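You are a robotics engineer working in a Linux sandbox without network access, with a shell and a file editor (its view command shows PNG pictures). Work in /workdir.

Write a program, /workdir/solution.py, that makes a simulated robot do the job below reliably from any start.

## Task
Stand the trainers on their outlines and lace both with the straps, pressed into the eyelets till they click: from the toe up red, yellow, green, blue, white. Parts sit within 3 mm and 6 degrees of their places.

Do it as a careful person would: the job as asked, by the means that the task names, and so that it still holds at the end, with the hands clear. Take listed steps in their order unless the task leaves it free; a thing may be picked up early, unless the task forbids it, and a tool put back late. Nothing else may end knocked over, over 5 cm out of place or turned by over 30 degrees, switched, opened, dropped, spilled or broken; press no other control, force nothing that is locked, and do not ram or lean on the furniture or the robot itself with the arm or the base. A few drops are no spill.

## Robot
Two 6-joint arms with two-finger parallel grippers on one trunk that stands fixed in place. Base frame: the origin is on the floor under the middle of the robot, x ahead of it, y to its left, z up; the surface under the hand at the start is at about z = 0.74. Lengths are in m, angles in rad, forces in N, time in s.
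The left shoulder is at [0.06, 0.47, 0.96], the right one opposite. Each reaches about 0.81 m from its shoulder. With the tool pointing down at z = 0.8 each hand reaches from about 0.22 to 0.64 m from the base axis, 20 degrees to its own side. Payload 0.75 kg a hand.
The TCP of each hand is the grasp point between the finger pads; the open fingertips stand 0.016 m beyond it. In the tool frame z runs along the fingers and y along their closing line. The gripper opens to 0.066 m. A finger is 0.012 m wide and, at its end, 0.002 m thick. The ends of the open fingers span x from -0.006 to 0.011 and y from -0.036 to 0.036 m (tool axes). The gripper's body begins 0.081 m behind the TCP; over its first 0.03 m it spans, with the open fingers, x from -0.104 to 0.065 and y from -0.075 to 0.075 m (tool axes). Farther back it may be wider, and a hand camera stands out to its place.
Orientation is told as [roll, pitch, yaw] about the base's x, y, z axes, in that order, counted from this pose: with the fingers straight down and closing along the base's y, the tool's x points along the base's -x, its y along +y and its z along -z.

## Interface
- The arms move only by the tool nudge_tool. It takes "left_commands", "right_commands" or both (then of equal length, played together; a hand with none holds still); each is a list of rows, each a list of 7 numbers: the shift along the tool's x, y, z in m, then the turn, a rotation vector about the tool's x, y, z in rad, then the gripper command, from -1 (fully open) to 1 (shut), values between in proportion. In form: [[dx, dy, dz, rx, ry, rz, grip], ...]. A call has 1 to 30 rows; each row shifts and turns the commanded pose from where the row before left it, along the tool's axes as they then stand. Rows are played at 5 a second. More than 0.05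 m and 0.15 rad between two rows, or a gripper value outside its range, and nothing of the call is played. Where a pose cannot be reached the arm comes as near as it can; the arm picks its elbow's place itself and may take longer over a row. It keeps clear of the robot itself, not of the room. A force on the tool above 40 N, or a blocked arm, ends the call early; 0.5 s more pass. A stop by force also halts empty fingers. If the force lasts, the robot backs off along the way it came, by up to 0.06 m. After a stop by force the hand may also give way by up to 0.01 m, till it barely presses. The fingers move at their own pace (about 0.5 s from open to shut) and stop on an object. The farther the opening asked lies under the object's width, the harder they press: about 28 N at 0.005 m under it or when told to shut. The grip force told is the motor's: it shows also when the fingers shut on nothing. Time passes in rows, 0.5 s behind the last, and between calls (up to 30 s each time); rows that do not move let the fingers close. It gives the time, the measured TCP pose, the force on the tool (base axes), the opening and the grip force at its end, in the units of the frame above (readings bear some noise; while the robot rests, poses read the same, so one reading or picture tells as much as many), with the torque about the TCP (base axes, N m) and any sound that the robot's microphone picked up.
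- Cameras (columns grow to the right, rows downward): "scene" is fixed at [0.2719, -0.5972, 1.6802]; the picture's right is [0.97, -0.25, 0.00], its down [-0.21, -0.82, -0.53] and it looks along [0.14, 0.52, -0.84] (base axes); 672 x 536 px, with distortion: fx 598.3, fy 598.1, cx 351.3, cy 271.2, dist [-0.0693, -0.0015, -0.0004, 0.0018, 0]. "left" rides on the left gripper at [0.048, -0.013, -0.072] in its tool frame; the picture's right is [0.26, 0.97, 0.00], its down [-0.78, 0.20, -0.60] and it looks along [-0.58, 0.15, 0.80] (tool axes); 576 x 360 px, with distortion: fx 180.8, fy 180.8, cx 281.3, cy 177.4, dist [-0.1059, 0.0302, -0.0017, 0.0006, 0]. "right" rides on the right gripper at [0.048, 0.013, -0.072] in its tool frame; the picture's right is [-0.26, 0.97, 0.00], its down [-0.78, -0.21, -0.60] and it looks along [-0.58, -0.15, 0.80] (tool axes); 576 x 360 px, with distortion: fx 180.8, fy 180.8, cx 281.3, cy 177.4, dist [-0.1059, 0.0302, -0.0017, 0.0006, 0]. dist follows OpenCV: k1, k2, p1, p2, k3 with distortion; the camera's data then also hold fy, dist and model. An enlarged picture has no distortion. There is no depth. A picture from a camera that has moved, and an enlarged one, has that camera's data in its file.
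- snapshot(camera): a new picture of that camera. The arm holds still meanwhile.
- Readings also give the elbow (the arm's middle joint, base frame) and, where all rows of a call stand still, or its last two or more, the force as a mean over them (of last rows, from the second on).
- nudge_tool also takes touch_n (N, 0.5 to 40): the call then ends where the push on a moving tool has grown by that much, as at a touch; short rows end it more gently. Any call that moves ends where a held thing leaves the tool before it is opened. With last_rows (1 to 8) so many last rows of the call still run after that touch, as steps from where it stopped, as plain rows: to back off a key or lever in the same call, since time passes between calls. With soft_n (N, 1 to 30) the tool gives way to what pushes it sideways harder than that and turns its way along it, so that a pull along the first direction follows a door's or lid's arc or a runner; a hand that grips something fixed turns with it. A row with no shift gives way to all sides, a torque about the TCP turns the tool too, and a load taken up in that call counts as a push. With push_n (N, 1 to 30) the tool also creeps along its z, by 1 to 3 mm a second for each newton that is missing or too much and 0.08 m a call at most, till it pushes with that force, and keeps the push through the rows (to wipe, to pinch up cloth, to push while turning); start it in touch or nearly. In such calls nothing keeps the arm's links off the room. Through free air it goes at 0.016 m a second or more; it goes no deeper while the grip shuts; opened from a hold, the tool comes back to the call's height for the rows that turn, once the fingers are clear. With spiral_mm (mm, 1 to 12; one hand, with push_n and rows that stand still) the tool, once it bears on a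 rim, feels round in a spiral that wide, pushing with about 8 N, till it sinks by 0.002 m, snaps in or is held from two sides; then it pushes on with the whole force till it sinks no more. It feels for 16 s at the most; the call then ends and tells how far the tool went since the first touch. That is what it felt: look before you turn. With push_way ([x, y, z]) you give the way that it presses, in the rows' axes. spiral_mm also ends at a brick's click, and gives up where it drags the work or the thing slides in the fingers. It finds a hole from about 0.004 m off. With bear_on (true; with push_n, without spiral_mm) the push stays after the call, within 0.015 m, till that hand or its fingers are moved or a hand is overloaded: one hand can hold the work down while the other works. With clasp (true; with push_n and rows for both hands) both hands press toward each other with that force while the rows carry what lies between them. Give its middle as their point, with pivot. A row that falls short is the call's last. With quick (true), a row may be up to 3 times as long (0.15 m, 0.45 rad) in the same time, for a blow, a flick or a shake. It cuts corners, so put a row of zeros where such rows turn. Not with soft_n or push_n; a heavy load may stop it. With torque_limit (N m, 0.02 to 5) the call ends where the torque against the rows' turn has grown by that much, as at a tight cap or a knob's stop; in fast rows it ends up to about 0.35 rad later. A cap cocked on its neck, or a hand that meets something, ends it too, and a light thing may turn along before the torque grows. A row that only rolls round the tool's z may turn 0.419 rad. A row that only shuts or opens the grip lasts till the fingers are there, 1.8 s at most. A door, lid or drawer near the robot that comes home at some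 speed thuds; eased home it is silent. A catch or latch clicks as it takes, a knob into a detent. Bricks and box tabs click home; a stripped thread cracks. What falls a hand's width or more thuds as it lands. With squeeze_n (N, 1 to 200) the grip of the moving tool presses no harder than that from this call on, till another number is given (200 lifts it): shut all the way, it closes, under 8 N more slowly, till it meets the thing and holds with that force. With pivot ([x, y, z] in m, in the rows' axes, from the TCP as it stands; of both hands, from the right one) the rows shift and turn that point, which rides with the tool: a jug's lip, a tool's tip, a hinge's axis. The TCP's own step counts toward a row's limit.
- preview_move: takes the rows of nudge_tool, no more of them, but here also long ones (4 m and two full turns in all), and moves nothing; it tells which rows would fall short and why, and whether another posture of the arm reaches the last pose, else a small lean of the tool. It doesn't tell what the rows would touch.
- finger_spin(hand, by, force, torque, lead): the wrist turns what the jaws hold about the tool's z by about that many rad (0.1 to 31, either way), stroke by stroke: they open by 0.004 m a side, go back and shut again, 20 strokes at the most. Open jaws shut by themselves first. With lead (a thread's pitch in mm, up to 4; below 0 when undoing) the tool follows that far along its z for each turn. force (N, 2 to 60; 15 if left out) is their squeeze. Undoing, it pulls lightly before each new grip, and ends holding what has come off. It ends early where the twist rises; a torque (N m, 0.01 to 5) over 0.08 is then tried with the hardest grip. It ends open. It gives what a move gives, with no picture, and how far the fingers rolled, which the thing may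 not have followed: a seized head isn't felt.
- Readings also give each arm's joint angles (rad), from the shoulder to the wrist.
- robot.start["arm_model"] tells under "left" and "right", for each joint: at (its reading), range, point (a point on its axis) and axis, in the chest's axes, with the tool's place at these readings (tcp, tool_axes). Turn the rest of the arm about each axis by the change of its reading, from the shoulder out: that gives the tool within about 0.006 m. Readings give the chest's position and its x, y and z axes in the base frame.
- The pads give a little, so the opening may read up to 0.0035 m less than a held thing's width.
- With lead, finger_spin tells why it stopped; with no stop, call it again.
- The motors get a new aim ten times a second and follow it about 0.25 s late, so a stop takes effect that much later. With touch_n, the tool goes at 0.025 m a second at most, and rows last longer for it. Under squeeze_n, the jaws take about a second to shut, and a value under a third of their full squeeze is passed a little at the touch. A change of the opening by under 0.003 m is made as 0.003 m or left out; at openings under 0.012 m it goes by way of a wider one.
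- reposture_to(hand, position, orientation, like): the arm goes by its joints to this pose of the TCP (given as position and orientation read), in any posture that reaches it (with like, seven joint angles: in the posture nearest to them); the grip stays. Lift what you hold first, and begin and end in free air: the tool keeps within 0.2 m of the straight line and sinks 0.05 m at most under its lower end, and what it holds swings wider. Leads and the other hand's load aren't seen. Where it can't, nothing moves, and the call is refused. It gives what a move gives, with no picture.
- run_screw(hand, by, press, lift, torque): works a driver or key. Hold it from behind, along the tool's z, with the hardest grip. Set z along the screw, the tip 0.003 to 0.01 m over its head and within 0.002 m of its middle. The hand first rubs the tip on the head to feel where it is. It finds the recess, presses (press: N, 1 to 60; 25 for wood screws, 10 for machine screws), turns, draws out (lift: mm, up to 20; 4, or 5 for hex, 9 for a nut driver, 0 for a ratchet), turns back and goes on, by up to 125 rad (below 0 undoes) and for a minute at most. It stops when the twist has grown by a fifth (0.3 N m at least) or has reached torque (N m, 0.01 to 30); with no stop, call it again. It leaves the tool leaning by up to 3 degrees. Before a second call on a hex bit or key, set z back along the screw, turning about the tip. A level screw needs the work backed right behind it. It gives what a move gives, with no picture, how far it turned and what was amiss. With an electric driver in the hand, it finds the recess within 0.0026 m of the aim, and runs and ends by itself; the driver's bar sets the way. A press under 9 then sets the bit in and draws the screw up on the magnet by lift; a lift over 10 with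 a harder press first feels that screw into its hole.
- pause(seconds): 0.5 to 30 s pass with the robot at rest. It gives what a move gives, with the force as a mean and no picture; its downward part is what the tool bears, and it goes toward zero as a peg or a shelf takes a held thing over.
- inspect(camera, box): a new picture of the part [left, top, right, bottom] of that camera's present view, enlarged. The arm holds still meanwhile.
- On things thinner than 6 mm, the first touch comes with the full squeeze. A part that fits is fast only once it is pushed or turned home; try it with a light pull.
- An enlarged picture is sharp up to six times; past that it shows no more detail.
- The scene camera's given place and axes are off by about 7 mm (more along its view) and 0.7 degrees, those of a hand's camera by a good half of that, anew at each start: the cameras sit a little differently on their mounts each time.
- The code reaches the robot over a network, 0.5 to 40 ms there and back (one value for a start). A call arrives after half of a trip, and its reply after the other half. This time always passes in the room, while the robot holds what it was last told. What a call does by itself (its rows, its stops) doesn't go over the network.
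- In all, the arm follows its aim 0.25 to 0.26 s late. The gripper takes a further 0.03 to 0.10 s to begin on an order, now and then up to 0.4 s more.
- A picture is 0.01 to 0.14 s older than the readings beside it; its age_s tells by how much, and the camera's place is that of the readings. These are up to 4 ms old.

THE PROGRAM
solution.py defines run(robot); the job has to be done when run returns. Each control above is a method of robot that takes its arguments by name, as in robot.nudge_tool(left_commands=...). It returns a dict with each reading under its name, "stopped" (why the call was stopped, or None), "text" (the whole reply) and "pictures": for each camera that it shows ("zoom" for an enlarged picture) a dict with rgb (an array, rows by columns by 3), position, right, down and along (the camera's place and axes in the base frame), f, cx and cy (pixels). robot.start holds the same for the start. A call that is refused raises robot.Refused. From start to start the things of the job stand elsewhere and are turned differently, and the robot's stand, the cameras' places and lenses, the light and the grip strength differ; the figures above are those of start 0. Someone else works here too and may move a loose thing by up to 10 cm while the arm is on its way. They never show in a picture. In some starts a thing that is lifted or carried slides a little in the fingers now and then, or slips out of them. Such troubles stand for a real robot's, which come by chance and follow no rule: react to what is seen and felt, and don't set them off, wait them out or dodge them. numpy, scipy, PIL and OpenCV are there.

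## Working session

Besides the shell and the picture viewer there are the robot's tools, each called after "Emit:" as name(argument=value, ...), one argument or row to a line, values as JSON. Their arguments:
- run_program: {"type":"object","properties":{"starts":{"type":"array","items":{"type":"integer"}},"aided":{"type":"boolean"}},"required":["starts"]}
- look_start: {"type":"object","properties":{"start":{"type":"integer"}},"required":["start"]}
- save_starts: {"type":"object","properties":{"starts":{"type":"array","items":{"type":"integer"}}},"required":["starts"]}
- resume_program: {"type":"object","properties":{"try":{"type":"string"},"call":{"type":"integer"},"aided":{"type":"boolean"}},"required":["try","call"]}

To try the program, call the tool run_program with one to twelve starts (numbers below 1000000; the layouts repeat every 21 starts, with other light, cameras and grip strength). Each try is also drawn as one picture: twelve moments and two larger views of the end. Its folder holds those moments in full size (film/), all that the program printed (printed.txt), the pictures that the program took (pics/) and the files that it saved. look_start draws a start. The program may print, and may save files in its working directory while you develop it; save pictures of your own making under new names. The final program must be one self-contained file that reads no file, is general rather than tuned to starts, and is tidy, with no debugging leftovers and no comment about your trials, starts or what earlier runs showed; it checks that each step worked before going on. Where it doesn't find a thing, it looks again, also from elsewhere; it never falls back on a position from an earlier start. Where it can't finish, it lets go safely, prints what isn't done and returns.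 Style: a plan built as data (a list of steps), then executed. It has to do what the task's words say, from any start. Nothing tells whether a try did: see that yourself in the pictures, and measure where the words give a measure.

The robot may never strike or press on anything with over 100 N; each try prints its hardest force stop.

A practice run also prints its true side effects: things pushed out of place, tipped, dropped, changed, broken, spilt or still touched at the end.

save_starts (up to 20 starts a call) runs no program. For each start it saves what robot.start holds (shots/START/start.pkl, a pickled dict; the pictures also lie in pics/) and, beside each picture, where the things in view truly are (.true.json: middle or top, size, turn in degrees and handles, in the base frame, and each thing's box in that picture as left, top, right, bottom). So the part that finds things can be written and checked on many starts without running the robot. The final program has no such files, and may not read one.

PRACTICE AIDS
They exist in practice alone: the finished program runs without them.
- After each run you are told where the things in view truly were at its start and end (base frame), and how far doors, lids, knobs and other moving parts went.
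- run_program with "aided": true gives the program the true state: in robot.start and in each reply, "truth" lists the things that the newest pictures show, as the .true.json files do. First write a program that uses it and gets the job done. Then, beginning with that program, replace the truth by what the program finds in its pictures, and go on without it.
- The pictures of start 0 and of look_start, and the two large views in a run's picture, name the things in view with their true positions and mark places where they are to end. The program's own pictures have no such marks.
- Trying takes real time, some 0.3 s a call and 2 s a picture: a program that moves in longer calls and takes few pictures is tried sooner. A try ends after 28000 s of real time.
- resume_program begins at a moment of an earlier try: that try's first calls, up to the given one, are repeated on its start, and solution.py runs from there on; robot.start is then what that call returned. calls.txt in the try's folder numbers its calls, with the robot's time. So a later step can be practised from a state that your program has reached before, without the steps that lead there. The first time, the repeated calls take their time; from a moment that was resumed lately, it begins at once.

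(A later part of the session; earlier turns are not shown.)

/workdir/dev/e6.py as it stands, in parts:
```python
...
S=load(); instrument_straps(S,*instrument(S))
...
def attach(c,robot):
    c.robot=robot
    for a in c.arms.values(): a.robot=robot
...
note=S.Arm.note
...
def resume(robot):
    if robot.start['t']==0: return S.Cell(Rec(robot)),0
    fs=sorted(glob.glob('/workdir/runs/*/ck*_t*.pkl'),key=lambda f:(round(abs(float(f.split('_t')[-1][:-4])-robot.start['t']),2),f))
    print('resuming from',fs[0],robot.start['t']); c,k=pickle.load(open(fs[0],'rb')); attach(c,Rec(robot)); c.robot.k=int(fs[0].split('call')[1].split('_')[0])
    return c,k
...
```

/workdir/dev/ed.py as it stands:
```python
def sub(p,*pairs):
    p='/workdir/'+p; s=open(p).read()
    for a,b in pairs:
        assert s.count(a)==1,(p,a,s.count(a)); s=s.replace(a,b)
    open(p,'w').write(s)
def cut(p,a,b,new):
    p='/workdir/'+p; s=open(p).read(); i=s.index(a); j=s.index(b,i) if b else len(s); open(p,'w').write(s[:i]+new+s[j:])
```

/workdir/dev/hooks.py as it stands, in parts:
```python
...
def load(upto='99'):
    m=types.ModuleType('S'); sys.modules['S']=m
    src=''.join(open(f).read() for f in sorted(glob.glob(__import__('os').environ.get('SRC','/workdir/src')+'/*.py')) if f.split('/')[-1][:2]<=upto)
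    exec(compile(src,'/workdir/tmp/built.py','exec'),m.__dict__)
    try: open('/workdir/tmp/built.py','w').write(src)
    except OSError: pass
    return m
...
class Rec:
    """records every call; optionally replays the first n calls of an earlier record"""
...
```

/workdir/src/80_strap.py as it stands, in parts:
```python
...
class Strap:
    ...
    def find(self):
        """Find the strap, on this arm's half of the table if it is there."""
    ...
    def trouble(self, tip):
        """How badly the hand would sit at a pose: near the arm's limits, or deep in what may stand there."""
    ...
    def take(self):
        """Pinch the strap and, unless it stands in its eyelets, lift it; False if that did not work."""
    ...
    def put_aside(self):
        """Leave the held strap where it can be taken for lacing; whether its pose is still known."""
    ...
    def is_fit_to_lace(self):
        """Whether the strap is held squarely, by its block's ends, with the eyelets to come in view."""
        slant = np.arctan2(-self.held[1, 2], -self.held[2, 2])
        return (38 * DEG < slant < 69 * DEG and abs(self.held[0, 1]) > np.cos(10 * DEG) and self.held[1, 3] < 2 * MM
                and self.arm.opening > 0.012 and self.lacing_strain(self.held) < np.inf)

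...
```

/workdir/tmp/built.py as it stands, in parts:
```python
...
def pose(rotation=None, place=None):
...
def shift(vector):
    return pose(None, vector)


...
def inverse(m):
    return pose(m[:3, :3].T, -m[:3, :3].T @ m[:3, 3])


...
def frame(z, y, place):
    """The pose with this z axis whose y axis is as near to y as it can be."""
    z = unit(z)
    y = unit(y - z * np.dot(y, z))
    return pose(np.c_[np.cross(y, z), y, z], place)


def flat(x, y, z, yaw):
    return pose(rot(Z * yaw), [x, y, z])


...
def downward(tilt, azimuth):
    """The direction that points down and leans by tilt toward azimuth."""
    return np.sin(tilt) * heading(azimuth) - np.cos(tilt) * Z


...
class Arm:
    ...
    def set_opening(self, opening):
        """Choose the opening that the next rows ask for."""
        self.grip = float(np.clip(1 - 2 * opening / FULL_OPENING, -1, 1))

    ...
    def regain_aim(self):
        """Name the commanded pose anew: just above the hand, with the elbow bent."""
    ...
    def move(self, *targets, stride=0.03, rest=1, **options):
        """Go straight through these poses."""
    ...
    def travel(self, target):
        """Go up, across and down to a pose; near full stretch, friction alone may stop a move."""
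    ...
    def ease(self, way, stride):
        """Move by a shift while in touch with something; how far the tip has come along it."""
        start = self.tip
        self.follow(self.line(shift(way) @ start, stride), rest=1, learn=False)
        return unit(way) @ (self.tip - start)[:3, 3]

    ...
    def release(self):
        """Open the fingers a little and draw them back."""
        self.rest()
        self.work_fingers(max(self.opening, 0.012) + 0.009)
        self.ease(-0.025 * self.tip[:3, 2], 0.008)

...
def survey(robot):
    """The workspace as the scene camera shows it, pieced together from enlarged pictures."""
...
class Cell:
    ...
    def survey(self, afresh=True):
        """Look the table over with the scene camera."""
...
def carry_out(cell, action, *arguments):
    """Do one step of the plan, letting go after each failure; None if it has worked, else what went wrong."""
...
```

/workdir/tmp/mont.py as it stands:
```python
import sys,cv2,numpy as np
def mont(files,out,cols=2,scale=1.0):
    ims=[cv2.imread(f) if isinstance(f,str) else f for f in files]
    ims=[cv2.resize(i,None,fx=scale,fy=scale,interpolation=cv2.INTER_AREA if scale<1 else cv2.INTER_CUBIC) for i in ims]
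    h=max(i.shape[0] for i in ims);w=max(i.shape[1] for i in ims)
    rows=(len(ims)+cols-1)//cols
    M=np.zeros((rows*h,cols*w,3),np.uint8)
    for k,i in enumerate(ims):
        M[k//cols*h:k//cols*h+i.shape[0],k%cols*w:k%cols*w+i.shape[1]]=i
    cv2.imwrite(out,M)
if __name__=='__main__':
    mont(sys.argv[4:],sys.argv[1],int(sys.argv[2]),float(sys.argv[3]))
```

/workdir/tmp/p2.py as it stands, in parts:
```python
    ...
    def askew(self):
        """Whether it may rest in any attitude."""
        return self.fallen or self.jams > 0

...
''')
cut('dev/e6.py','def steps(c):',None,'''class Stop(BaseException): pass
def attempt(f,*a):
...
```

```bash
cd /workdir; sed -n 20,75p dev/hooks.py; ls runs | tail -2; tail -5 runs/076*/printed.txt | cut -c1-200
```

```text
    return im
def six(S,a,b):
    d=S.between(a,b); return f'{(d[:3]*1e3).round(1)} {np.degrees(d[3:]).round(1)}'
def truthT(S,t,flip=1):
    R=S.rot(S.Z*np.radians(t['yaw']))@(S.rot(S.X*flip*np.pi/2) if t['tilt']>45 else np.eye(3))
    return S.pose(R,np.array(t['centre'])-R@[0,0,.0032])
class Rec:
    """records every call; optionally replays the first n calls of an earlier record"""
    def __init__(s,robot,replay=None,n=0):
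        s.robot=robot; s.out=open('rec.pkl','wb'); s.k=0; s.n=n; s.Refused=getattr(robot,'Refused',Exception)
        s.old=read_rec(replay) if replay else None
        s.start=unpack(s.old[0][2]) if replay else robot.start
        s.put('start',{},s.start)
    def put(s,name,kw,r):
        if 'pictures' in r: r=dict(r,pictures={c:dict(p,rgb=cv2.imencode('.png',p['rgb'],[cv2.IMWRITE_PNG_COMPRESSION,1])[1]) for c,p in r['pictures'].items()})
        pickle.dump((name,kw,r),s.out); s.out.flush()
    def __getattr__(s,name):
        def call(**kw):
            s.k+=1
            if s.k<=s.n:
                assert s.old[s.k][0]==name,(s.k,name,s.old[s.k][0]); pickle.dump(s.old[s.k],s.out); return unpack(s.old[s.k][2])
            r=getattr(s.robot,name)(**kw); s.put(name,kw,r); return r
        return call
def unpack(r):
    return dict(r,pictures={c:dict(p,rgb=cv2.imdecode(p['rgb'],1)) for c,p in r['pictures'].items()}) if 'pictures' in r else r
def read_rec(path):
    out=[]; f=open(path if path.endswith('.pkl') else f'/workdir/runs/{path}/rec.pkl','rb')
    while True:
        try: out.append(pickle.load(f))
        except (EOFError,pickle.UnpicklingError): return out
def plot(series,size=(260,200),title=''):
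    """series: list of (x,y,bgr)"""
    im=np.full((size[1],size[0],3),255,np.uint8); xs=np.concatenate([s[0] for s in series]); ys=np.concatenate([s[1] for s in series])
    fx=lambda x:(10+(np.array(x)-xs.min())/(np.ptp(xs)+1e-9)*(size[0]-20)).astype(int); fy=lambda y:(size[1]-15-(np.array(y)-ys.min())/(np.ptp(ys)+1e-9)*(size[1]-35)).astype(int)
    cv2.line(im,(int(fx(0)),0),(int(fx(0)),999),(200,)*3); cv2.line(im,(0,int(fy(0))),(999,int(fy(0))),(200,)*3)
    for x,y,c in series:
        for u,v in zip(fx(x),fy(y)): cv2.circle(im,(int(u),int(v)),2,c,-1)
    cv2.putText(im,f'{title} y {ys.min():.1f}..{ys.max():.1f}',(2,11),0,.38,(0,0,0)); cv2.putText(im,f'x {xs.min():.1f}..{xs.max():.1f}',(2,size[1]-3),0,.38,(0,0,0)); cv2.rectangle(im,(0,0),(size[0]-1,size[1]-1),(0,0,0))
    return im
sys.path.insert(0,'/workdir/tmp')
from mont import mont

def guarded(f):
    def g(*a,**k):
        import traceback
        try: f(*a,**k)
        except Exception: print(traceback.format_exc())
        print('\n'*2500)
    return g
class Hybrid:
    """replays a record from call k up to call n, then goes on with the live robot"""
    def __init__(s,run,k,n,robot):
        s.R=read_rec(run); s.k,s.n,s.robot=k,n,robot; s.start=unpack(s.R[0][2]); s.Refused=robot.Refused
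    def __getattr__(s,name):
        def call(**kw):
            s.k+=1
075_start98
076_start152
```

```bash
cd /workdir; grep -av '^$' runs/076_start152/printed.txt | sed 's/  */ /g' | cut -c1-170 | head -40; ls runs/076_start152 | grep ck
```

```text
resuming from /workdir/runs/072_start81/ck02_call18_t12.60.pkl 12.6
26s find [ 34.1 -127.9 -12.5] [ 0.7 -0.6 0.1]
26s learn_offsets [-0. -0.3 -0.1 -1.7 1.1 -2.9] [ 0.5606 -0.102 0.7531] 0.5 n=4
== checkpoint 3 call 35 t 27.9 measure left
29s find [ 34. -128.4 -13.1] [ 0.7 -0.5 0.2]
35s take False w0.0168 26.2N [ 0.2 0.1 -5.8] [ 0.3 -0.7 0.6]
38s ease 30 -> 33.7
40s find [ 40.7 -126.5 -13.1] [ 0.9 -0.9 1.4]
46s take False w0.0168 25.8N [-0.3 0. -5.6] [ 0.5 -0.7 0.6]
49s ease 30 -> 32.6
50s find [ 44.7 -125. -13.2] [ 0.7 -0.7 2.5]
56s take False w0.0168 26.1N [-0.7 0. -5.5] [ 0.1 -0.4 0.9]
59s ease 30 -> 32.3
61s find [ 50.5 -123.7 -13.2] [ 0.7 -0.6 3.6]
68s take False w0.0165 25.6N [-0.9 0.1 -5.7] [ 0.3 -0.5 0.8]
71s ease 30 -> 31.8
ATTEMPT FAILED the left trainer is not on its outline
72s find [ 55.5 -122. -12.8] [ 0.7 -0.8 4.5]
79s take False w0.0168 26.5N [ 0.1 -0.1 -5.5] [-0.1 -0.7 -0. ]
84s find [ 60.7 -122.7 -13.1] [ 0.6 -0.8 4.8]
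90s take False w0.0168 26.4N [-0.5 0. -4.9] [-0.1 -0.5 0.1]
94s find [ 66.7 -122.5 -13. ] [ 0.7 -0.7 5. ]
100s take False w0.0168 25.9N [-2.1 0. -4.7] [-0.5 -0.7 0.1]
105s find [ 72.5 -122.5 -13.1] [ 0.7 -0.8 5. ]
112s take False w0.0165 26.2N [-2.7 0.1 -4.8] [-0.3 -0.5 1. ]
114s ease 30 -> 30.6
ATTEMPT FAILED the left trainer is not on its outline
116s find [ 75.3 -121.9 -13.1] [ 0.7 -0.7 5. ]
122s note right stopped in row 6 (right hand): the force on the tool passed its limit at 40 N (the reading F [6.8 2.4 4.7]
123s take False w0.0168 25.6N [-0.8 0. -4.8] [ 0.3 0.5 -0.2]
126s ease 30 -> 36.2
128s find [ 75.2 -121.9 -12.8] [ 0.7 -0.6 5.2]
133s note right stopped in row 8 (right hand): the force on the tool passed its limit at 40 N (the reading F [ 1.8 -0.7 3.6]
134s take False w0.0168 25.9N [-2.2 0. -4.6] [-0.3 0. 0.1]
137s ease 30 -> 33.8
139s find [ 75.5 -122.2 -13. ] [ 0.6 -0.8 5.2]
145s note right stopped in row 6 (right hand): the force on the tool passed its limit at 40 N (the reading F [-0.7 -0.8 3.3]
146s take False w0.0168 25.5N [-1.9 0. -4.9] [-0.4 -0.1 -0.1]
149s ease 30 -> 32.8
150s find [ 75. -123.3 -12.8] [ 0.6 -0.6 5.6]
ck03_call35_t27.90.pkl
```

```bash
cd /workdir; rm -f runs/076_start152/ck*; python3 - <<'E'
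import sys; sys.path.insert(0,'dev')
from ed import *
sub('dev/e6.py',("glob.glob('/workdir/runs/*/ck*_t*.pkl')","glob.glob(f'/workdir/runs/*_start{os.getcwd().split(\"start\")[-1]}/ck*_t*.pkl')"))
E
grep -n "fs=sorted" dev/e6.py
```

```text
26:    fs=sorted(glob.glob(f'/workdir/runs/*_start{os.getcwd().split("start")[-1]}/ck*_t*.pkl'),key=lambda f:(round(abs(float(f.split('_t')[-1][:-4])-robot.start['t']),2),f))
```

Emit:
resume_program(
  try="075_start152",
  call=17,
)

```text
start 152: the program ran to its end; ended at 102 s after 104 calls; force stops 0; side effects: none; picture: runs/077_start152/film.png
truly, at the start (base frame, m): washed left trainer middle [0.592, -0.227, 0.801], turned 90.0 degrees; washed right trainer middle [0.588, 0.183, 0.801], turned 90.0 degrees; red lace strap middle [0.68, -0.34, 0.744], turned -115.0 degrees; yellow lace strap middle [0.605, -0.363, 0.757], turned -90.0 degrees; green lace strap middle [0.385, -0.236, 0.744], turned -45.0 degrees; blue lace strap middle [0.512, -0.359, 0.758], turned -96.0 degrees; white lace strap middle [0.485, -0.363, 0.757], turned -90.0 degrees; red lace strap middle [0.666, 0.317, 0.744], turned -172.0 degrees; yellow lace strap middle [0.388, 0.356, 0.744], turned -154.0 degrees; green lace strap middle [0.623, 0.379, 0.744], turned -180.0 degrees; blue lace strap middle [0.352, 0.25, 0.744], turned 124.0 degrees; white lace strap middle [0.525, 0.303, 0.757], turned -90.0 degrees; tongue of the washed left trainer middle [0.593, -0.229, 0.828], turned to -0.0 degrees (shut 0.0, open 50.0); tongue of the washed right trainer middle [0.59, 0.184, 0.828], turned to -0.0 degrees (shut 0.0, open 50.0); pleated air filter middle [0.435, -0.53, 0.75], turned -90.0 degrees
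truly, at the end (base frame, m): washed left trainer middle [0.558, -0.098, 0.813], turned 90.0 degrees; washed right trainer middle [0.56, 0.037, 0.813], turned 90.0 degrees; red lace strap middle [0.68, -0.34, 0.744], turned -115.0 degrees; yellow lace strap middle [0.605, -0.363, 0.757], turned -90.0 degrees; green lace strap middle [0.385, -0.236, 0.744], turned -45.0 degrees; blue lace strap middle [0.512, -0.359, 0.758], turned -96.0 degrees; white lace strap middle [0.485, -0.363, 0.757], turned -90.0 degrees; red lace strap middle [0.666, 0.317, 0.744], turned -172.0 degrees; yellow lace strap middle [0.388, 0.356, 0.744], turned -154.0 degrees; green lace strap middle [0.623, 0.379, 0.744], turned -180.0 degrees; blue lace strap middle [0.352, 0.25, 0.744], turned 124.0 degrees; white lace strap middle [0.525, 0.303, 0.757], turned -90.0 degrees
truly, parts that move: tongue of the washed left trainer turns from 0 (shut) to 50 (open) degrees: -0 at the start, -0 to -0 on the way, -0 at the end; tongue of the washed right trainer turns from 0 (shut) to 50 (open) degrees: -0 at the start, -0 to -0 on the way, -0 at the end
```

```bash
cd /workdir; grep -av '^$' runs/077_start152/printed.txt | sed 's/  */ /g' | cut -c1-170 | grep -a "resum\|check\|Error\|FAIL" ; ls runs/077_start152 | grep ck
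```

```text
resuming from /workdir/runs/075_start152/ck02_call17_t12.60.pkl 12.6
== checkpoint 3 call 34 t 27.8 measure left
== checkpoint 4 call 65 t 50.3 stand left
== checkpoint 5 call 83 t 70.0 measure right
== checkpoint 6 call 120 t 97.0 stand right
ATTEMPT Error Traceback (most recent call last):
KeyError: 'scene'
ATTEMPT Error Traceback (most recent call last):
KeyError: 'scene'
ATTEMPT Error Traceback (most recent call last):
KeyError: 'scene'
STEP FAILED ('survey',) KeyError('scene')
KeyError: 'scene'
ck03_call34_t27.80.pkl
ck04_call65_t50.30.pkl
ck05_call83_t70.00.pkl
ck06_call120_t97.00.pkl
```

```bash
cd /workdir; cat > dev/e25.py <<'E'
from e6 import *
@guarded
def run(robot):
    f=glob.glob('/workdir/runs/077_start152/ck06*')[0]; c,k=pickle.load(open(f,'rb')); attach(c,Rec(robot))
    r=robot.snapshot(camera='scene'); c.robot.start=dict(robot.start,pictures=r['pictures'])
    r=robot.pause(seconds=0.5)
    for a in c.arms.values(): a.note(dict(r,heard=None)); a.set_opening(a.opening); a.regain_aim()
    c.trainers['left'].laced=['red','yellow']; c.trainers['right'].laced=['red']
    for t in c.trainers.values(): t.arm.clicks=len(t.laced)
    LIMIT[0]=r['t']+400
    try:
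        c.survey(); c.straps['right','yellow'].disturbed=True
        print(S.carry_out(c,'lace','right','yellow'))
    except Stop: print('too long')
E
cat > solution.py <<'E'
import sys; sys.path.insert(0,'/workdir/dev'); import e25
def run(robot): e25.run(robot)
E
```

```text
(no output)
```

Emit:
resume_program(
  try="075_start152",
  call=370,
)

```text
start 152: the program ran to its end; ended at 486 s after 88 calls; force stops 3, the hardest at 57 N; side effects: none; picture: runs/078_start152/film.png
truly, at the start (base frame, m): washed left trainer middle [0.592, -0.227, 0.801], turned 90.0 degrees; washed right trainer middle [0.588, 0.183, 0.801], turned 90.0 degrees; red lace strap middle [0.68, -0.34, 0.744], turned -115.0 degrees; yellow lace strap middle [0.605, -0.363, 0.757], turned -90.0 degrees; green lace strap middle [0.385, -0.236, 0.744], turned -45.0 degrees; blue lace strap middle [0.512, -0.359, 0.758], turned -96.0 degrees; white lace strap middle [0.485, -0.363, 0.757], turned -90.0 degrees; red lace strap middle [0.666, 0.317, 0.744], turned -172.0 degrees; yellow lace strap middle [0.388, 0.356, 0.744], turned -154.0 degrees; green lace strap middle [0.623, 0.379, 0.744], turned -180.0 degrees; blue lace strap middle [0.352, 0.25, 0.744], turned 124.0 degrees; white lace strap middle [0.525, 0.303, 0.757], turned -90.0 degrees; tongue of the washed left trainer middle [0.593, -0.229, 0.828], turned to -0.0 degrees (shut 0.0, open 50.0); tongue of the washed right trainer middle [0.59, 0.184, 0.828], turned to -0.0 degrees (shut 0.0, open 50.0); pleated air filter middle [0.435, -0.53, 0.75], turned -90.0 degrees
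truly, at the end (base frame, m): washed left trainer middle [0.561, -0.096, 0.813], turned 90.0 degrees; washed right trainer middle [0.558, 0.038, 0.813], turned 90.0 degrees; red lace strap middle [0.526, -0.097, 0.836], turned 89.0 degrees; yellow lace strap middle [0.542, -0.098, 0.845], turned -91.0 degrees; green lace strap middle [0.385, -0.236, 0.744], turned -45.0 degrees; blue lace strap middle [0.512, -0.359, 0.758], turned -96.0 degrees; white lace strap middle [0.485, -0.363, 0.757], turned -90.0 degrees; red lace strap middle [0.413, 0.18, 0.744], turned 103.0 degrees; yellow lace strap middle [0.54, 0.04, 0.845], turned 91.0 degrees; green lace strap middle [0.623, 0.379, 0.744], turned -180.0 degrees; blue lace strap middle [0.352, 0.25, 0.744], turned 124.0 degrees; white lace strap middle [0.525, 0.303, 0.757], turned -90.0 degrees; tongue of the washed right trainer middle [0.56, 0.039, 0.84], turned to -0.0 degrees (shut 0.0, open 50.0); tongue of the washed left trainer middle [0.562, -0.098, 0.84], turned to -0.0 degrees (shut 0.0, open 50.0); leaflet middle [0.841, -0.073, 0.882], turned -90.0 degrees; blue foam bottle middle [0.53, 0.415, 0.793], turned -90.0 degrees
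truly, parts that move: tongue of the washed left trainer turns from 0 (shut) to 50 (open) degrees: -0 at the start, -0 to -0 on the way, -0 at the end; tongue of the washed right trainer turns from 0 (shut) to 50 (open) degrees: -0 at the start, -0 to -0 on the way, -0 at the end
```

```bash
cd /workdir; grep -av '^$' runs/078_start152/printed.txt | sed 's/  */ /g' | cut -c1-150 | grep -av "track True" | head -70
```

```text
405s scene_hints yellow strap of the right trainer [[(0.377), (0.344)], [(0.767), (0.041)], [(0.373), (0.081)], [(0.503), (0.244)]]
410s confirm True sup 0.93/161 [0.383 0.352 0.744] yaw-154 up[-0.43 0.9 -0. ]
 grasp S-pin slant120 lean0 flip-1 askew10 trouble 0.00 kerb -36.7 jams 0
419s pinch False w0.0
425s confirm True sup 0.94/162 [0.38 0.349 0.744] yaw-164 up[-0.28 0.96 -0.01]
 grasp S-pin slant135 lean0 flip1 askew0 trouble 0.00 kerb -37.3 jams 0
436s pinch True w1.7
437s ease 30 -> 30.1
437s check_hold True w1.7 sup 0.87/135 [ 1.5 0.7 -1.1] [ 1.5 -0.8 0.8]
437s lift True w1.7
449s check_hold True w1.7 sup 0.89/144 [ 1. -2.2 0.6] [ 1.1 -0.5 5.6]
454s put_aside True [0.307 0.171 0.744] yaw-0 up[-0. -1. 0.01]
 grasp L-ends slant54 lean0 flip1 askew0 trouble 0.00 kerb -99.0 jams 0
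465s pinch True w14.9
467s ease 30 -> 31.3
467s check_hold True w14.9 sup 0.99/297 [ 0.1 -0.4 -1. ] [-0.6 -0.4 -0. ]
467s lift True w14.9
473s measure [ 0.4 13.7 28.4] [-1.3 0.9 -0.6] shoe [ 0.4 -0. -1.7] [ 0. 0.1 -0.4] hold True w14.9 sup 0.97/227 [ 0.2 -0.3 -0.9] [-2.1 -0.2 -0.4]
475s measure [ 0.4 5.4 15.9] [-0.4 0.4 -0.8] shoe [ 0.5 0.1 -1.9] [ 0.2 0.1 -0.2] hold True w14.9 sup 0.93/239 [ 0.2 -0.1 -0.8] [-2.3 -0. -1. ]
476s measure [-0.9 0.2 11.9] [-0.1 0.6 0.2] shoe [ 0.5 0.2 -1.8] [ 0.2 0.1 -0.2] hold True w14.9 sup 0.91/233 [ 0.2 0. -0.8] [-2.2 0. -1.1]
478s measure [ 0.5 -0.5 2.5] [ 0.3 -1.3 1.3] shoe [ 1.3 0.6 -2.2] [ 0.3 -0.7 -0.3] hold True w14.9 sup 0.85/234 [ 0.4 0.1 -0.6] [-2.4 -1.3 0. ]
479s note left snap F [ 9.6 -9.7 27.1]
480s press None [ 0.3 -0.2 -0.3] [ 0.6 -1. 1.4] F[-4.6 6.1 -1.1]
481s ease 8 -> 0.5
481s measure [-0. -1.1 -0.1] [-2.1 0. 1.4] shoe [ 0.2 1.5 -1.3] [ 0.4 -0.4 -0.1] hold True w14.9 sup 0.80/201 [-0. -0.6 0.1] [-5.6 0. 0. ]
482s ease -2 -> 0.8
482s measure [-0. -1.1 -0.2] [-2.6 0. 1.5] shoe [ 0.2 1.5 -2.1] [ 0.3 -0.5 -0.2] hold True w14.9 sup 0.81/208 [-0. -0.6 0.1] [-5.6 0.1 -0. ]
482s withstands_pull True w14.9
486s thread True [-0.5 18.4 14.6] [-2.4 -0.3 1.5] F[ 13.7 -19.7 -6.8]
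None
```

```bash
cd /workdir; grep -n "def drag" src/80_strap.py; cat > dev/e25.py <<'E'
from e6 import *
@guarded
def run(robot):
    f=glob.glob('/workdir/runs/077_start152/ck06*')[0]; c,k=pickle.load(open(f,'rb')); attach(c,Rec(robot))
    r=robot.snapshot(camera='scene'); c.robot.start=dict(robot.start,pictures=r['pictures'])
    r=robot.pause(seconds=0.5)
    for a in c.arms.values(): a.note(dict(r,heard=None)); a.set_opening(a.opening); a.regain_aim()
    c.trainers['left'].laced=['red','yellow']; c.trainers['right'].laced=[]
    for t in c.trainers.values(): t.arm.clicks=len(t.laced)
    LIMIT[0]=r['t']+500
    try:
        c.survey(); s=c.straps['right','red']; s.disturbed=True; a=s.arm
        for _ in range(5):
            s.find()
            if s.take():
                if s.is_fit_to_lace(): break
                s.put_aside()
            else: a.release()
        for x in (0.375,):
            opts=[S.flat(x,0.364,0,yaw)@S.pose(S.rot(S.X*roll),S.Z*0.7447) for yaw,roll in ((0,np.pi/2),(np.pi,-np.pi/2))]
            print([ (o[:3,2].round(2),s.trouble(o@s.held)) for o in opts])
            o=min(opts,key=lambda o:s.trouble(o@s.held))
        a.travel(S.shift(S.Z*0.02)@o@s.held); a.move(S.shift(S.Z*0.003)@o@s.held,stride=0.005)
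        a.ease(S.X*0.046+S.Z*0.003,0.006); s.pose=a.tip@S.inverse(s.held); a.release(); s.tried=[]
        print('---- planted')
        print(S.carry_out(c,'lace','right','red'))
    except Stop: print('too long')
E
cat solution.py
```

```text
317:    def drag(self, grasp):
import sys; sys.path.insert(0,'/workdir/dev'); import e25
def run(robot): e25.run(robot)
```

Emit:
resume_program(
  try="075_start152",
  call=370,
)

```text
start 152: the program ran to its end; ended at 509 s after 107 calls; force stops 0; side effects: none; picture: runs/079_start152/film.png
truly, at the start (base frame, m): washed left trainer middle [0.592, -0.227, 0.801], turned 90.0 degrees; washed right trainer middle [0.588, 0.183, 0.801], turned 90.0 degrees; red lace strap middle [0.68, -0.34, 0.744], turned -115.0 degrees; yellow lace strap middle [0.605, -0.363, 0.757], turned -90.0 degrees; green lace strap middle [0.385, -0.236, 0.744], turned -45.0 degrees; blue lace strap middle [0.512, -0.359, 0.758], turned -96.0 degrees; white lace strap middle [0.485, -0.363, 0.757], turned -90.0 degrees; red lace strap middle [0.666, 0.317, 0.744], turned -172.0 degrees; yellow lace strap middle [0.388, 0.356, 0.744], turned -154.0 degrees; green lace strap middle [0.623, 0.379, 0.744], turned -180.0 degrees; blue lace strap middle [0.352, 0.25, 0.744], turned 124.0 degrees; white lace strap middle [0.525, 0.303, 0.757], turned -90.0 degrees; tongue of the washed left trainer middle [0.593, -0.229, 0.828], turned to -0.0 degrees (shut 0.0, open 50.0); tongue of the washed right trainer middle [0.59, 0.184, 0.828], turned to -0.0 degrees (shut 0.0, open 50.0); pleated air filter middle [0.435, -0.53, 0.75], turned -90.0 degrees
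truly, at the end (base frame, m): washed left trainer middle [0.561, -0.096, 0.813], turned 90.0 degrees; washed right trainer middle [0.559, 0.037, 0.813], turned 90.0 degrees; red lace strap middle [0.526, -0.097, 0.836], turned 89.0 degrees; yellow lace strap middle [0.542, -0.098, 0.845], turned -91.0 degrees; green lace strap middle [0.385, -0.236, 0.744], turned -45.0 degrees; blue lace strap middle [0.512, -0.359, 0.758], turned -96.0 degrees; white lace strap middle [0.485, -0.363, 0.757], turned -90.0 degrees; red lace strap middle [0.525, 0.039, 0.836], turned 90.0 degrees; green lace strap middle [0.623, 0.379, 0.744], turned -180.0 degrees; blue lace strap middle [0.352, 0.25, 0.744], turned 124.0 degrees; white lace strap middle [0.525, 0.303, 0.757], turned -90.0 degrees; tongue of the washed right trainer middle [0.561, 0.038, 0.84], turned to -0.0 degrees (shut 0.0, open 50.0); tongue of the washed left trainer middle [0.562, -0.098, 0.84], turned to -0.0 degrees (shut 0.0, open 50.0); leaflet middle [0.841, -0.073, 0.882], turned -90.0 degrees; blue foam bottle middle [0.53, 0.415, 0.793], turned -90.0 degrees
truly, parts that move: tongue of the washed left trainer turns from 0 (shut) to 50 (open) degrees: -0 at the start, -0 to -0 on the way, -0 at the end; tongue of the washed right trainer turns from 0 (shut) to 50 (open) degrees: -0 at the start, -0 to -0 on the way, -0 at the end
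```

```bash
cd /workdir; grep -av '^$' $(ls -d runs/* | tail -1)/printed.txt | sed 's/  */ /g' | cut -c1-130 | grep -av "track True" | head -70
```

```text
405s scene_hints red strap of the right trainer [[(0.401), (0.17)], [(0.394), (0.13)]]
411s confirm True sup 0.97/154 [0.404 0.179 0.743] yaw103 up[0.98 0.22 0.02]
 grasp L-ends slant54 lean0 flip1 askew0 trouble 0.00 kerb -50.0 jams 0
420s pinch True w14.9
421s ease 30 -> 27.3
421s check_hold True w14.9 sup 0.98/279 [-0.1 -0.5 -0.9] [-0.2 0.6 0.1]
421s lift True w14.9
[(array([ 0., -1., 0.]), np.float64(3.9757970128591285)), (array([-0., -1., 0.]), inf)]
---- planted
439s confirm True sup 0.96/156 [0.409 0.363 0.752] yaw-1 up[-0.02 -1. 0.03]
 grasp L-ends slant46 lean0 flip1 askew0 trouble 0.43 kerb -1.1 jams 0
448s pinch False w0.0
455s confirm True sup 0.86/111 [0.406 0.35 0.756] yaw177 up[-0. 0. -1.]
 grasp S-pin slant135 lean0 flip1 askew0 trouble 0.06 kerb -23.8 jams 0
464s pinch True w1.7
466s ease 30 -> 28.6
466s check_hold True w1.7 sup 0.94/50 [0.1 2.3 0.6] [ 0.8 -0.2 5.6]
466s lift True w1.7
474s check_hold True w1.7 sup 0.94/46 [-0. 2.3 1.1] [ 0.5 -1. 6.3]
479s put_aside True [0.402 0.173 0.744] yaw100 up[0.99 0.17 0. ]
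 grasp L-ends slant54 lean0 flip1 askew0 trouble 0.00 kerb -99.0 jams 0
490s pinch True w14.9
491s ease 30 -> 29.0
491s check_hold True w14.9 sup 0.97/287 [ 0.2 -0.4 -2.2] [-0. -0.8 0.3]
491s lift True w14.9
497s measure [-0.5 10.5 26.6] [-1.7 0.9 -1. ] shoe [-0. -0.1 -1.9] [ 0.1 0.2 -0.3] hold True w14.9 sup 0.95/220 [ 0.2 -0.1 -2. ] [
498s measure [ 2.2 3.2 16. ] [ 0.3 -0.1 0.3] shoe [ 0.4 0.1 -1.8] [ 0.2 0.1 -0.3] hold True w14.9 sup 0.88/219 [ 0.2 -0. -1.9] [-2
499s measure [-0.2 -0.4 11.7] [ 0.5 -0. 0.1] shoe [ 0.7 0. -1.8] [ 0.2 0. -0.3] hold True w14.9 sup 0.89/229 [ 0.2 0.2 -1.9] [-1.9
501s measure [-0.2 -1.2 1.6] [-0.4 0.1 0.4] shoe [ 1.2 -0.3 -1.8] [ 0.2 -0.3 -0.3] hold True w14.9 sup 0.82/215 [ 0.2 0.1 -1.9] [-
502s note left snap F [ 13.3 -16.3 24.7]
503s press None [ 0.3 0.9 -3. ] [-0. -0.1 0.2] F[-7.8 10.5 -0.3]
504s ease 8 -> 1.4
504s measure [ 0.1 -1. -0.1] [-1.6 0.3 -0.1] shoe [ 0.5 0.7 -0.6] [ 0.3 -0.3 -0.2] hold True w14.9 sup 0.79/181 [ 0.1 -1.5 0.9] [-
505s ease -2 -> 1.6
505s measure [ 0. -1.1 -0.2] [-1.8 0.2 -0.1] shoe [-0.1 0.7 -2.2] [ 0.3 -0.2 -0.2] hold True w14.9 sup 0.76/177 [ 0.1 -1.6 0.9] [-
505s withstands_pull True w14.9
509s thread True [-0.5 18.2 14.8] [-1.8 0.2 -0. ] F[ 9.7 -15.7 -7.9]
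None
```

```bash
cd /workdir; cat > dev/e25.py <<'E'
from e6 import *
@guarded
def run(robot):
    f=glob.glob('/workdir/runs/077_start152/ck06*')[0]; c,k=pickle.load(open(f,'rb')); attach(c,Rec(robot))
    r=robot.snapshot(camera='scene'); c.robot.start=dict(robot.start,pictures=r['pictures'])
    r=robot.pause(seconds=0.5)
    for a in c.arms.values(): a.note(dict(r,heard=None)); a.set_opening(a.opening); a.regain_aim()
    c.trainers['left'].laced=['red','yellow']; c.trainers['right'].laced=[]
    for t in c.trainers.values(): t.arm.clicks=len(t.laced)
    LIMIT[0]=r['t']+500
    ease=S.Arm.ease
    def e(a,w,st):
        r=ease(a,w,st)
        if abs(w[2])<1e-6: print('   DRAG',(w*1e3).round(),round(r*1e3,1))
        return r
    S.Arm.ease=e
    try:
        c.survey(); s=c.straps['right','red']; s.disturbed=True; a=s.arm
        for _ in range(5):
            s.find()
            if s.take():
                if s.is_fit_to_lace(): break
                s.put_aside()
            else: a.release()
        o=S.flat(0.375,0.361,0,0)@S.pose(S.rot(S.X*np.pi/2),S.Z*0.7447)
        a.travel(S.shift(S.Z*0.02)@o@s.held); a.move(S.shift(-S.Z*0.001)@o@s.held,stride=0.005); s.pose=a.tip@S.inverse(s.held); a.release()
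        s.find()
        # push it lengthwise into the alley with shut fingers
        p=s.pose.copy(); tip=S.frame(S.downward(25*S.DEG,0),S.X,p[:3,3]*[1,1,0]+[-0.04,0.001,0.7425])
        a.set_opening(0); a.travel(S.shift(S.Z*0.02)@tip); a.move(tip,stride=0.005); a.ease(S.X*(0.426-p[0,3]+0.011),0.005); a.ease(S.Z*0.03,0.01); a.set_opening(0.03)
        s.tried=[]; print('---- planted')
        print(S.carry_out(c,'lace','right','red'))
        s=c.straps['right','yellow']; s.tried=[np.eye(4)]*3
        print(S.carry_out(c,'lace','right','yellow'))
    except Stop: print('too long')
E
```

```text
(no output)
```

Emit:
resume_program(
  try="075_start152",
  call=370,
)

```text
start 152: the program ran to its end; ended at 614 s after 193 calls; force stops 1, the hardest at 46 N; side effects: none; picture: runs/080_start152/film.png
truly, at the start (base frame, m): washed left trainer middle [0.592, -0.227, 0.801], turned 90.0 degrees; washed right trainer middle [0.588, 0.183, 0.801], turned 90.0 degrees; red lace strap middle [0.68, -0.34, 0.744], turned -115.0 degrees; yellow lace strap middle [0.605, -0.363, 0.757], turned -90.0 degrees; green lace strap middle [0.385, -0.236, 0.744], turned -45.0 degrees; blue lace strap middle [0.512, -0.359, 0.758], turned -96.0 degrees; white lace strap middle [0.485, -0.363, 0.757], turned -90.0 degrees; red lace strap middle [0.666, 0.317, 0.744], turned -172.0 degrees; yellow lace strap middle [0.388, 0.356, 0.744], turned -154.0 degrees; green lace strap middle [0.623, 0.379, 0.744], turned -180.0 degrees; blue lace strap middle [0.352, 0.25, 0.744], turned 124.0 degrees; white lace strap middle [0.525, 0.303, 0.757], turned -90.0 degrees; tongue of the washed left trainer middle [0.593, -0.229, 0.828], turned to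 -0.0 degrees (shut 0.0, open 50.0); tongue of the washed right trainer middle [0.59, 0.184, 0.828], turned to -0.0 degrees (shut 0.0, open 50.0); pleated air filter middle [0.435, -0.53, 0.75], turned -90.0 degrees
truly, at the end (base frame, m): washed left trainer middle [0.561, -0.096, 0.813], turned 90.0 degrees; washed right trainer middle [0.558, 0.038, 0.813], turned 90.0 degrees; red lace strap middle [0.526, -0.097, 0.836], turned 89.0 degrees; yellow lace strap middle [0.542, -0.098, 0.845], turned -91.0 degrees; green lace strap middle [0.385, -0.236, 0.744], turned -45.0 degrees; blue lace strap middle [0.512, -0.359, 0.758], turned -96.0 degrees; white lace strap middle [0.485, -0.363, 0.757], turned -90.0 degrees; red lace strap middle [0.524, 0.039, 0.836], turned 90.0 degrees; yellow lace strap middle [0.54, 0.04, 0.845], turned 91.0 degrees; green lace strap middle [0.623, 0.379, 0.744], turned -180.0 degrees; blue lace strap middle [0.352, 0.25, 0.744], turned 124.0 degrees; white lace strap middle [0.525, 0.303, 0.757], turned -90.0 degrees; tongue of the washed right trainer middle [0.56, 0.039, 0.84], turned to -0.0 degrees (shut 0.0, open 50.0); tongue of the washed left trainer middle [0.562, -0.098, 0.84], turned to -0.0 degrees (shut 0.0, open 50.0); leaflet middle [0.841, -0.073, 0.882], turned -90.0 degrees; blue foam bottle middle [0.53, 0.415, 0.793], turned -90.0 degrees
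truly, parts that move: tongue of the washed left trainer turns from 0 (shut) to 50 (open) degrees: -0 at the start, -0 to -0 on the way, -0 at the end; tongue of the washed right trainer turns from 0 (shut) to 50 (open) degrees: -0 at the start, -0 to -0 on the way, -0 at the end
```

```bash
cd /workdir; grep -av '^$' $(ls -d runs/* | tail -1)/printed.txt | sed 's/  */ /g' | cut -c1-110 | grep -av "track True\|measure\|ease" | head -70
```

```text
405s scene_hints red strap of the right trainer [[(0.401), (0.17)], [(0.394), (0.131)]]
410s confirm True sup 0.97/151 [0.404 0.178 0.743] yaw103 up[0.98 0.22 0.02]
 grasp L-ends slant54 lean0 flip1 askew0 trouble 0.00 kerb -50.0 jams 0
419s pinch True w14.9
420s check_hold True w14.9 sup 0.98/279 [ 0. -0.4 -0.9] [-0.1 -0. 0.1]
420s lift True w14.9
435s confirm True sup 0.96/145 [0.379 0.355 0.749] yaw11 up[ 0.1 -0.89 -0.44]
444s note left stopped in row 13 (left hand): the force on the tool passed its limit at 46 N (the reading F [-
 DRAG [58. 0. 0.] 49.4
---- planted
449s confirm True sup 0.94/144 [0.415 0.351 0.747] yaw-0 up[-0.04 -0.97 -0.24]
 grasp S-pin slant70 lean0 flip-1 askew21 trouble 2.48 kerb -3.3 jams 0
460s pinch True w2.6
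461s check_hold True w1.7 sup 0.29/92 [0. 0. 0.] [0. 0. 0.]
461s lift True w1.7
474s check_hold True w1.7 sup 0.91/260 [ 0.9 -11.5 -2. ] [16.3 -4.7 17.2]
479s put_aside True [0.338 0.14 0.744] yaw120 up[ 0.86 0.5 -0. ]
 grasp L-ends slant54 lean0 flip1 askew0 trouble 0.00 kerb -99.0 jams 0
492s pinch True w14.9
493s check_hold True w14.9 sup 0.98/276 [-0. -0.5 -0.7] [-0.2 0.1 0.4]
493s lift True w14.9
506s note left snap F [-3.4 5.9 27.8]
507s press None [-0.3 -0.7 -0.6] [-0.1 0.1 0.4] F[ 3.9 -7.3 -1. ]
509s withstands_pull True w14.9
512s thread True [ 0.5 18. 15.3] [-1.6 0.2 0.3] F[ 12.8 -19.5 -7.4]
None
512s scene_hints yellow strap of the right trainer [[(0.377), (0.344)], [(0.767), (0.041)], [(0.504), (0.255)]
516s confirm True sup 0.92/155 [0.405 0.346 0.744] yaw-148 up[-0.52 0.85 -0.01]
 grasp S-pin slant120 lean0 flip-1 askew10 trouble 0.09 kerb -15.1 jams 0
524s pinch False w0.0
 DRAG [ -0. -35. 0.] 30.4
526s drag None w0.0
532s confirm True sup 0.93/161 [0.403 0.342 0.745] yaw-153 up[-0.46 0.89 0.01]
 grasp S-pin slant120 lean0 flip1 askew10 trouble 0.04 kerb -16.7 jams 0
543s pinch False w0.0
 DRAG [-13. -32. 0.] 33.7
545s drag None w0.0
554s confirm True sup 0.92/162 [0.397 0.353 0.744] yaw-170 up[-0.17 0.99 0. ]
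 grasp S-pin slant135 lean0 flip1 askew0 trouble 0.01 kerb -23.8 jams 0
564s pinch True w1.7
 DRAG [-13. -32. 0.] 34.0
566s drag None w1.7
567s check_hold True w1.7 sup 0.86/133 [ 1.5 0.7 -0.7] [ 0.8 -1.3 0.7]
567s lift True w1.7
580s check_hold True w1.3 sup 0.90/138 [ 1.4 -0.7 0.6] [ 1. -0.3 2.8]
584s put_aside True [0.401 0.173 0.744] yaw-60 up[-0.87 -0.5 0. ]
 grasp L-ends slant54 lean0 flip1 askew0 trouble 0.00 kerb -99.0 jams 0
594s pinch True w14.9
596s check_hold True w14.9 sup 0.99/294 [ 0.1 -0.3 -0.9] [-0.3 -0.2 -0.3]
596s lift True w14.9
608s note left snap F [ 12.5 -18. 28.2]
609s press None [ 0.2 -0.8 -1. ] [-0.1 -0.1 0.5] F[-4.1 8.1 -0.4]
611s withstands_pull True w14.9
614s thread True [ 0.6 20. 7.5] [-1.7 -0.5 0.6] F[ 14.5 -19. -6.8]
None
```

```bash
cd /workdir; cat > tmp/gstat.py <<'E'
import glob,re,collections,sys
st=collections.defaultdict(lambda:[0,0,0,0])
for f in sorted(glob.glob('/workdir/runs/0[6-9]*/printed.txt')):
    L=[re.sub(' +',' ',l.strip()) for l in open(f,errors='ignore') if l.strip()]
    z=None
    for i,l in enumerate(L):
        m=re.search(r'(confirm True sup \S+|put_aside True) \[ ?(\S+) (\S+) (\S+?) ?\]',l)
        if m: z=float(m[4])
        m=re.match(r'grasp (\S+) slant(\S+) lean(\S+) flip(\S+) askew(\d+) trouble (\S+) kerb (\S+) jams (\d+)',l)
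        if not m or int(m[8]) or z is None: continue
        out=None
        for x in L[i+1:i+30]:
            if x.startswith('grasp'): break
            if 'track False' in x: out=3; break
            if 'pinch False' in x: out=1; break
            if 'lift False' in x: out=2; break
            if 'lift True' in x: out=0; break
        if out is None: continue
        kind=m[1]; key=(kind,'table' if z<0.749 else 'high', m[2] if kind in('S-pin','S-ends') else abs(int(m[3])) if kind!='L-ends' else '', 'askew' if int(m[5]) else '')
        st[key][out]+=1
        if kind=='S-pin': print(f.split('/')[3],l[6:],['ok','PINCH','LIFT','trk'][out]) if '-v' in sys.argv else 0
for k in sorted(st,key=str):
    print(k,st[k])
E
python3 tmp/gstat.py
```

```text
('L-ends', 'high', '', '') [72, 5, 14, 7]
('L-ends', 'table', '', '') [434, 5, 0, 18]
('S-band', 'high', 12, 'askew') [0, 0, 0, 1]
('S-band', 'table', 0, 'askew') [1, 0, 0, 0]
('S-band', 'table', 12, '') [2, 0, 0, 0]
('S-band', 'table', 12, 'askew') [2, 0, 0, 0]
('S-ends', 'high', '-0', '') [1, 0, 0, 0]
('S-ends', 'high', '-0', 'askew') [0, 1, 0, 2]
('S-ends', 'high', '25', '') [1, 0, 1, 0]
('S-ends', 'high', '25', 'askew') [1, 7, 0, 2]
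('S-ends', 'high', '54', 'askew') [1, 0, 0, 0]
('S-ends', 'high', '66', 'askew') [1, 0, 0, 0]
('S-ends', 'high', '78', '') [0, 0, 1, 0]
('S-ends', 'table', '102', '') [10, 0, 0, 0]
('S-ends', 'table', '102', 'askew') [1, 0, 0, 0]
('S-ends', 'table', '44', 'askew') [4, 2, 0, 4]
('S-ends', 'table', '54', 'askew') [7, 7, 7, 0]
('S-ends', 'table', '66', '') [3, 0, 0, 1]
('S-ends', 'table', '66', 'askew') [5, 0, 0, 0]
('S-ends', 'table', '78', '') [31, 1, 0, 0]
('S-ends', 'table', '78', 'askew') [2, 1, 0, 0]
('S-ends', 'table', '90', '') [3, 0, 0, 0]
('S-ends', 'table', '90', 'askew') [1, 0, 0, 0]
('S-hgt', 'high', 0, '') [2, 1, 0, 0]
('S-hgt', 'high', 15, '') [0, 0, 0, 1]
('S-hgt', 'high', 28, '') [1, 0, 0, 0]
('S-hgt', 'high', 46, 'askew') [3, 0, 0, 0]
('S-hgt', 'table', 0, '') [71, 1, 0, 4]
('S-hgt', 'table', 0, 'askew') [1, 0, 0, 0]
('S-hgt', 'table', 15, '') [23, 0, 0, 1]
('S-hgt', 'table', 15, 'askew') [3, 0, 0, 0]
('S-hgt', 'table', 28, '') [33, 0, 0, 0]
('S-hgt', 'table', 28, 'askew') [10, 0, 0, 0]
('S-hgt', 'table', 38, '') [8, 0, 0, 0]
('S-hgt', 'table', 38, 'askew') [7, 1, 1, 0]
('S-hgt', 'table', 46, '') [3, 0, 0, 0]
('S-hgt', 'table', 46, 'askew') [2, 0, 0, 0]
('S-pin', 'high', '135', '') [1, 0, 0, 0]
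('S-pin', 'high', '135', 'askew') [0, 2, 0, 0]
('S-pin', 'high', '70', 'askew') [2, 2, 1, 0]
('S-pin', 'high', '90', 'askew') [0, 4, 0, 0]
('S-pin', 'table', '105', '') [13, 0, 0, 0]
('S-pin', 'table', '105', 'askew') [4, 2, 0, 0]
('S-pin', 'table', '120', '') [19, 3, 2, 0]
('S-pin', 'table', '120', 'askew') [6, 10, 1, 1]
('S-pin', 'table', '135', '') [4, 1, 0, 1]
('S-pin', 'table', '135', 'askew') [0, 0, 1, 0]
('S-pin', 'table', '60', '') [1, 0, 0, 0]
('S-pin', 'table', '60', 'askew') [1, 6, 1, 0]
('S-pin', 'table', '70', '') [8, 0, 0, 0]
('S-pin', 'table', '70', 'askew') [7, 0, 0, 0]
('S-pin', 'table', '90', '') [2, 0, 0, 0]
('S-pin', 'table', '90', 'askew') [2, 0, 0, 0]
('S-wid', 'high', 0, '') [33, 1, 7, 0]
('S-wid', 'high', 0, 'askew') [0, 1, 0, 0]
('S-wid', 'high', 15, '') [1, 1, 1, 1]
('S-wid', 'high', 15, 'askew') [0, 0, 0, 1]
('S-wid', 'high', 28, '') [7, 2, 1, 0]
('S-wid', 'high', 28, 'askew') [0, 0, 1, 0]
('S-wid', 'high', 38, '') [0, 1, 0, 0]
('S-wid', 'high', 38, 'askew') [0, 1, 0, 1]
('S-wid', 'high', 46, '') [0, 1, 0, 0]
('S-wid', 'high', 46, 'askew') [0, 0, 0, 1]
```

```bash
cd /workdir; python3 tmp/gstat.py -v | grep "^0" | awk '{print $3,$5,$6,$NF}' | sort | uniq -c | awk '{printf "%s; ", $0} END {print ""}' | sed 's/  */ /g' | fold -w 200; python3 tmp/gstat.py -v | grep "^0" | grep "slant120" | cut -c1-100 | grep -v ok
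```

```text
 6 slant105 flip-1 askew0 ok; 1 slant105 flip-1 askew10 ok; 1 slant105 flip-1 askew15 PINCH; 2 slant105 flip-1 askew15 ok; 7 slant105 flip1 askew0 ok; 1 slant105 flip1 askew15 PINCH; 1 slant105 flip1 
askew15 ok; 1 slant120 flip-1 askew0 LIFT; 2 slant120 flip-1 askew0 PINCH; 5 slant120 flip-1 askew0 ok; 5 slant120 flip-1 askew10 PINCH; 1 slant120 flip-1 askew10 ok; 1 slant120 flip-1 askew10 trk; 2 
slant120 flip-1 askew15 ok; 1 slant120 flip1 askew0 LIFT; 1 slant120 flip1 askew0 PINCH; 14 slant120 flip1 askew0 ok; 1 slant120 flip1 askew10 LIFT; 3 slant120 flip1 askew10 PINCH; 1 slant120 flip1 as
kew13 ok; 2 slant120 flip1 askew15 PINCH; 2 slant120 flip1 askew15 ok; 1 slant135 flip-1 askew23 PINCH; 1 slant135 flip1 askew0 PINCH; 5 slant135 flip1 askew0 ok; 1 slant135 flip1 askew0 trk; 1 slant1
35 flip1 askew10 LIFT; 1 slant135 flip1 askew23 PINCH; 1 slant60 flip-1 askew0 ok; 1 slant60 flip-1 askew10 ok; 1 slant60 flip-1 askew15 PINCH; 1 slant60 flip-1 askew22 LIFT; 1 slant60 flip-1 askew22 
PINCH; 2 slant60 flip1 askew10 PINCH; 1 slant60 flip1 askew15 PINCH; 1 slant60 flip1 askew22 PINCH; 2 slant70 flip-1 askew0 ok; 2 slant70 flip-1 askew10 ok; 1 slant70 flip-1 askew15 ok; 1 slant70 flip
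-1 askew21 LIFT; 1 slant70 flip-1 askew21 PINCH; 3 slant70 flip-1 askew21 ok; 6 slant70 flip1 askew0 ok; 2 slant70 flip1 askew15 ok; 1 slant70 flip1 askew21 PINCH; 1 slant70 flip1 askew21 ok; 1 slant9
0 flip-1 askew10 PINCH; 1 slant90 flip-1 askew15 ok; 1 slant90 flip-1 askew18 ok; 2 slant90 flip1 askew0 ok; 3 slant90 flip1 askew10 PINCH; 
060_start32 S-pin slant120 lean0 flip1 askew0 trouble 0.00 kerb -50.0 jams 0 LIFT
062_start43 S-pin slant120 lean0 flip1 askew0 trouble 0.00 kerb -23.5 jams 0 PINCH
062_start46 S-pin slant120 lean0 flip-1 askew0 trouble 0.05 kerb -50.0 jams 0 LIFT
062_start55 S-pin slant120 lean0 flip1 askew15 trouble 0.05 kerb -50.0 jams 0 PINCH
072_start42 S-pin slant120 lean0 flip1 askew10 trouble 0.01 kerb -50.0 jams 0 PINCH
072_start45 S-pin slant120 lean0 flip-1 askew10 trouble 0.07 kerb -50.0 jams 0 PINCH
072_start45 S-pin slant120 lean0 flip-1 askew10 trouble 0.02 kerb -50.0 jams 0 PINCH
072_start45 S-pin slant120 lean0 flip1 askew10 trouble 0.21 kerb -50.0 jams 0 PINCH
073_start66 S-pin slant120 lean0 flip-1 askew0 trouble 0.19 kerb -50.0 jams 0 PINCH
074_start63 S-pin slant120 lean0 flip1 askew10 trouble 0.02 kerb -50.0 jams 0 LIFT
075_start150 S-pin slant120 lean0 flip-1 askew10 trouble 0.64 kerb -50.0 jams 0 trk
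075_start151 S-pin slant120 lean0 flip-1 askew0 trouble 0.04 kerb -50.0 jams 0 PINCH
075_start152 S-pin slant120 lean0 flip-1 askew10 trouble 0.00 kerb -34.4 jams 0 PINCH
075_start98 S-pin slant120 lean0 flip1 askew15 trouble 0.26 kerb -50.0 jams 0 PINCH
078_start152 S-pin slant120 lean0 flip-1 askew10 trouble 0.00 kerb -36.7 jams 0 PINCH
080_start152 S-pin slant120 lean0 flip-1 askew10 trouble 0.09 kerb -15.1 jams 0 PINCH
080_start152 S-pin slant120 lean0 flip1 askew10 trouble 0.04 kerb -16.7 jams 0 PINCH
```

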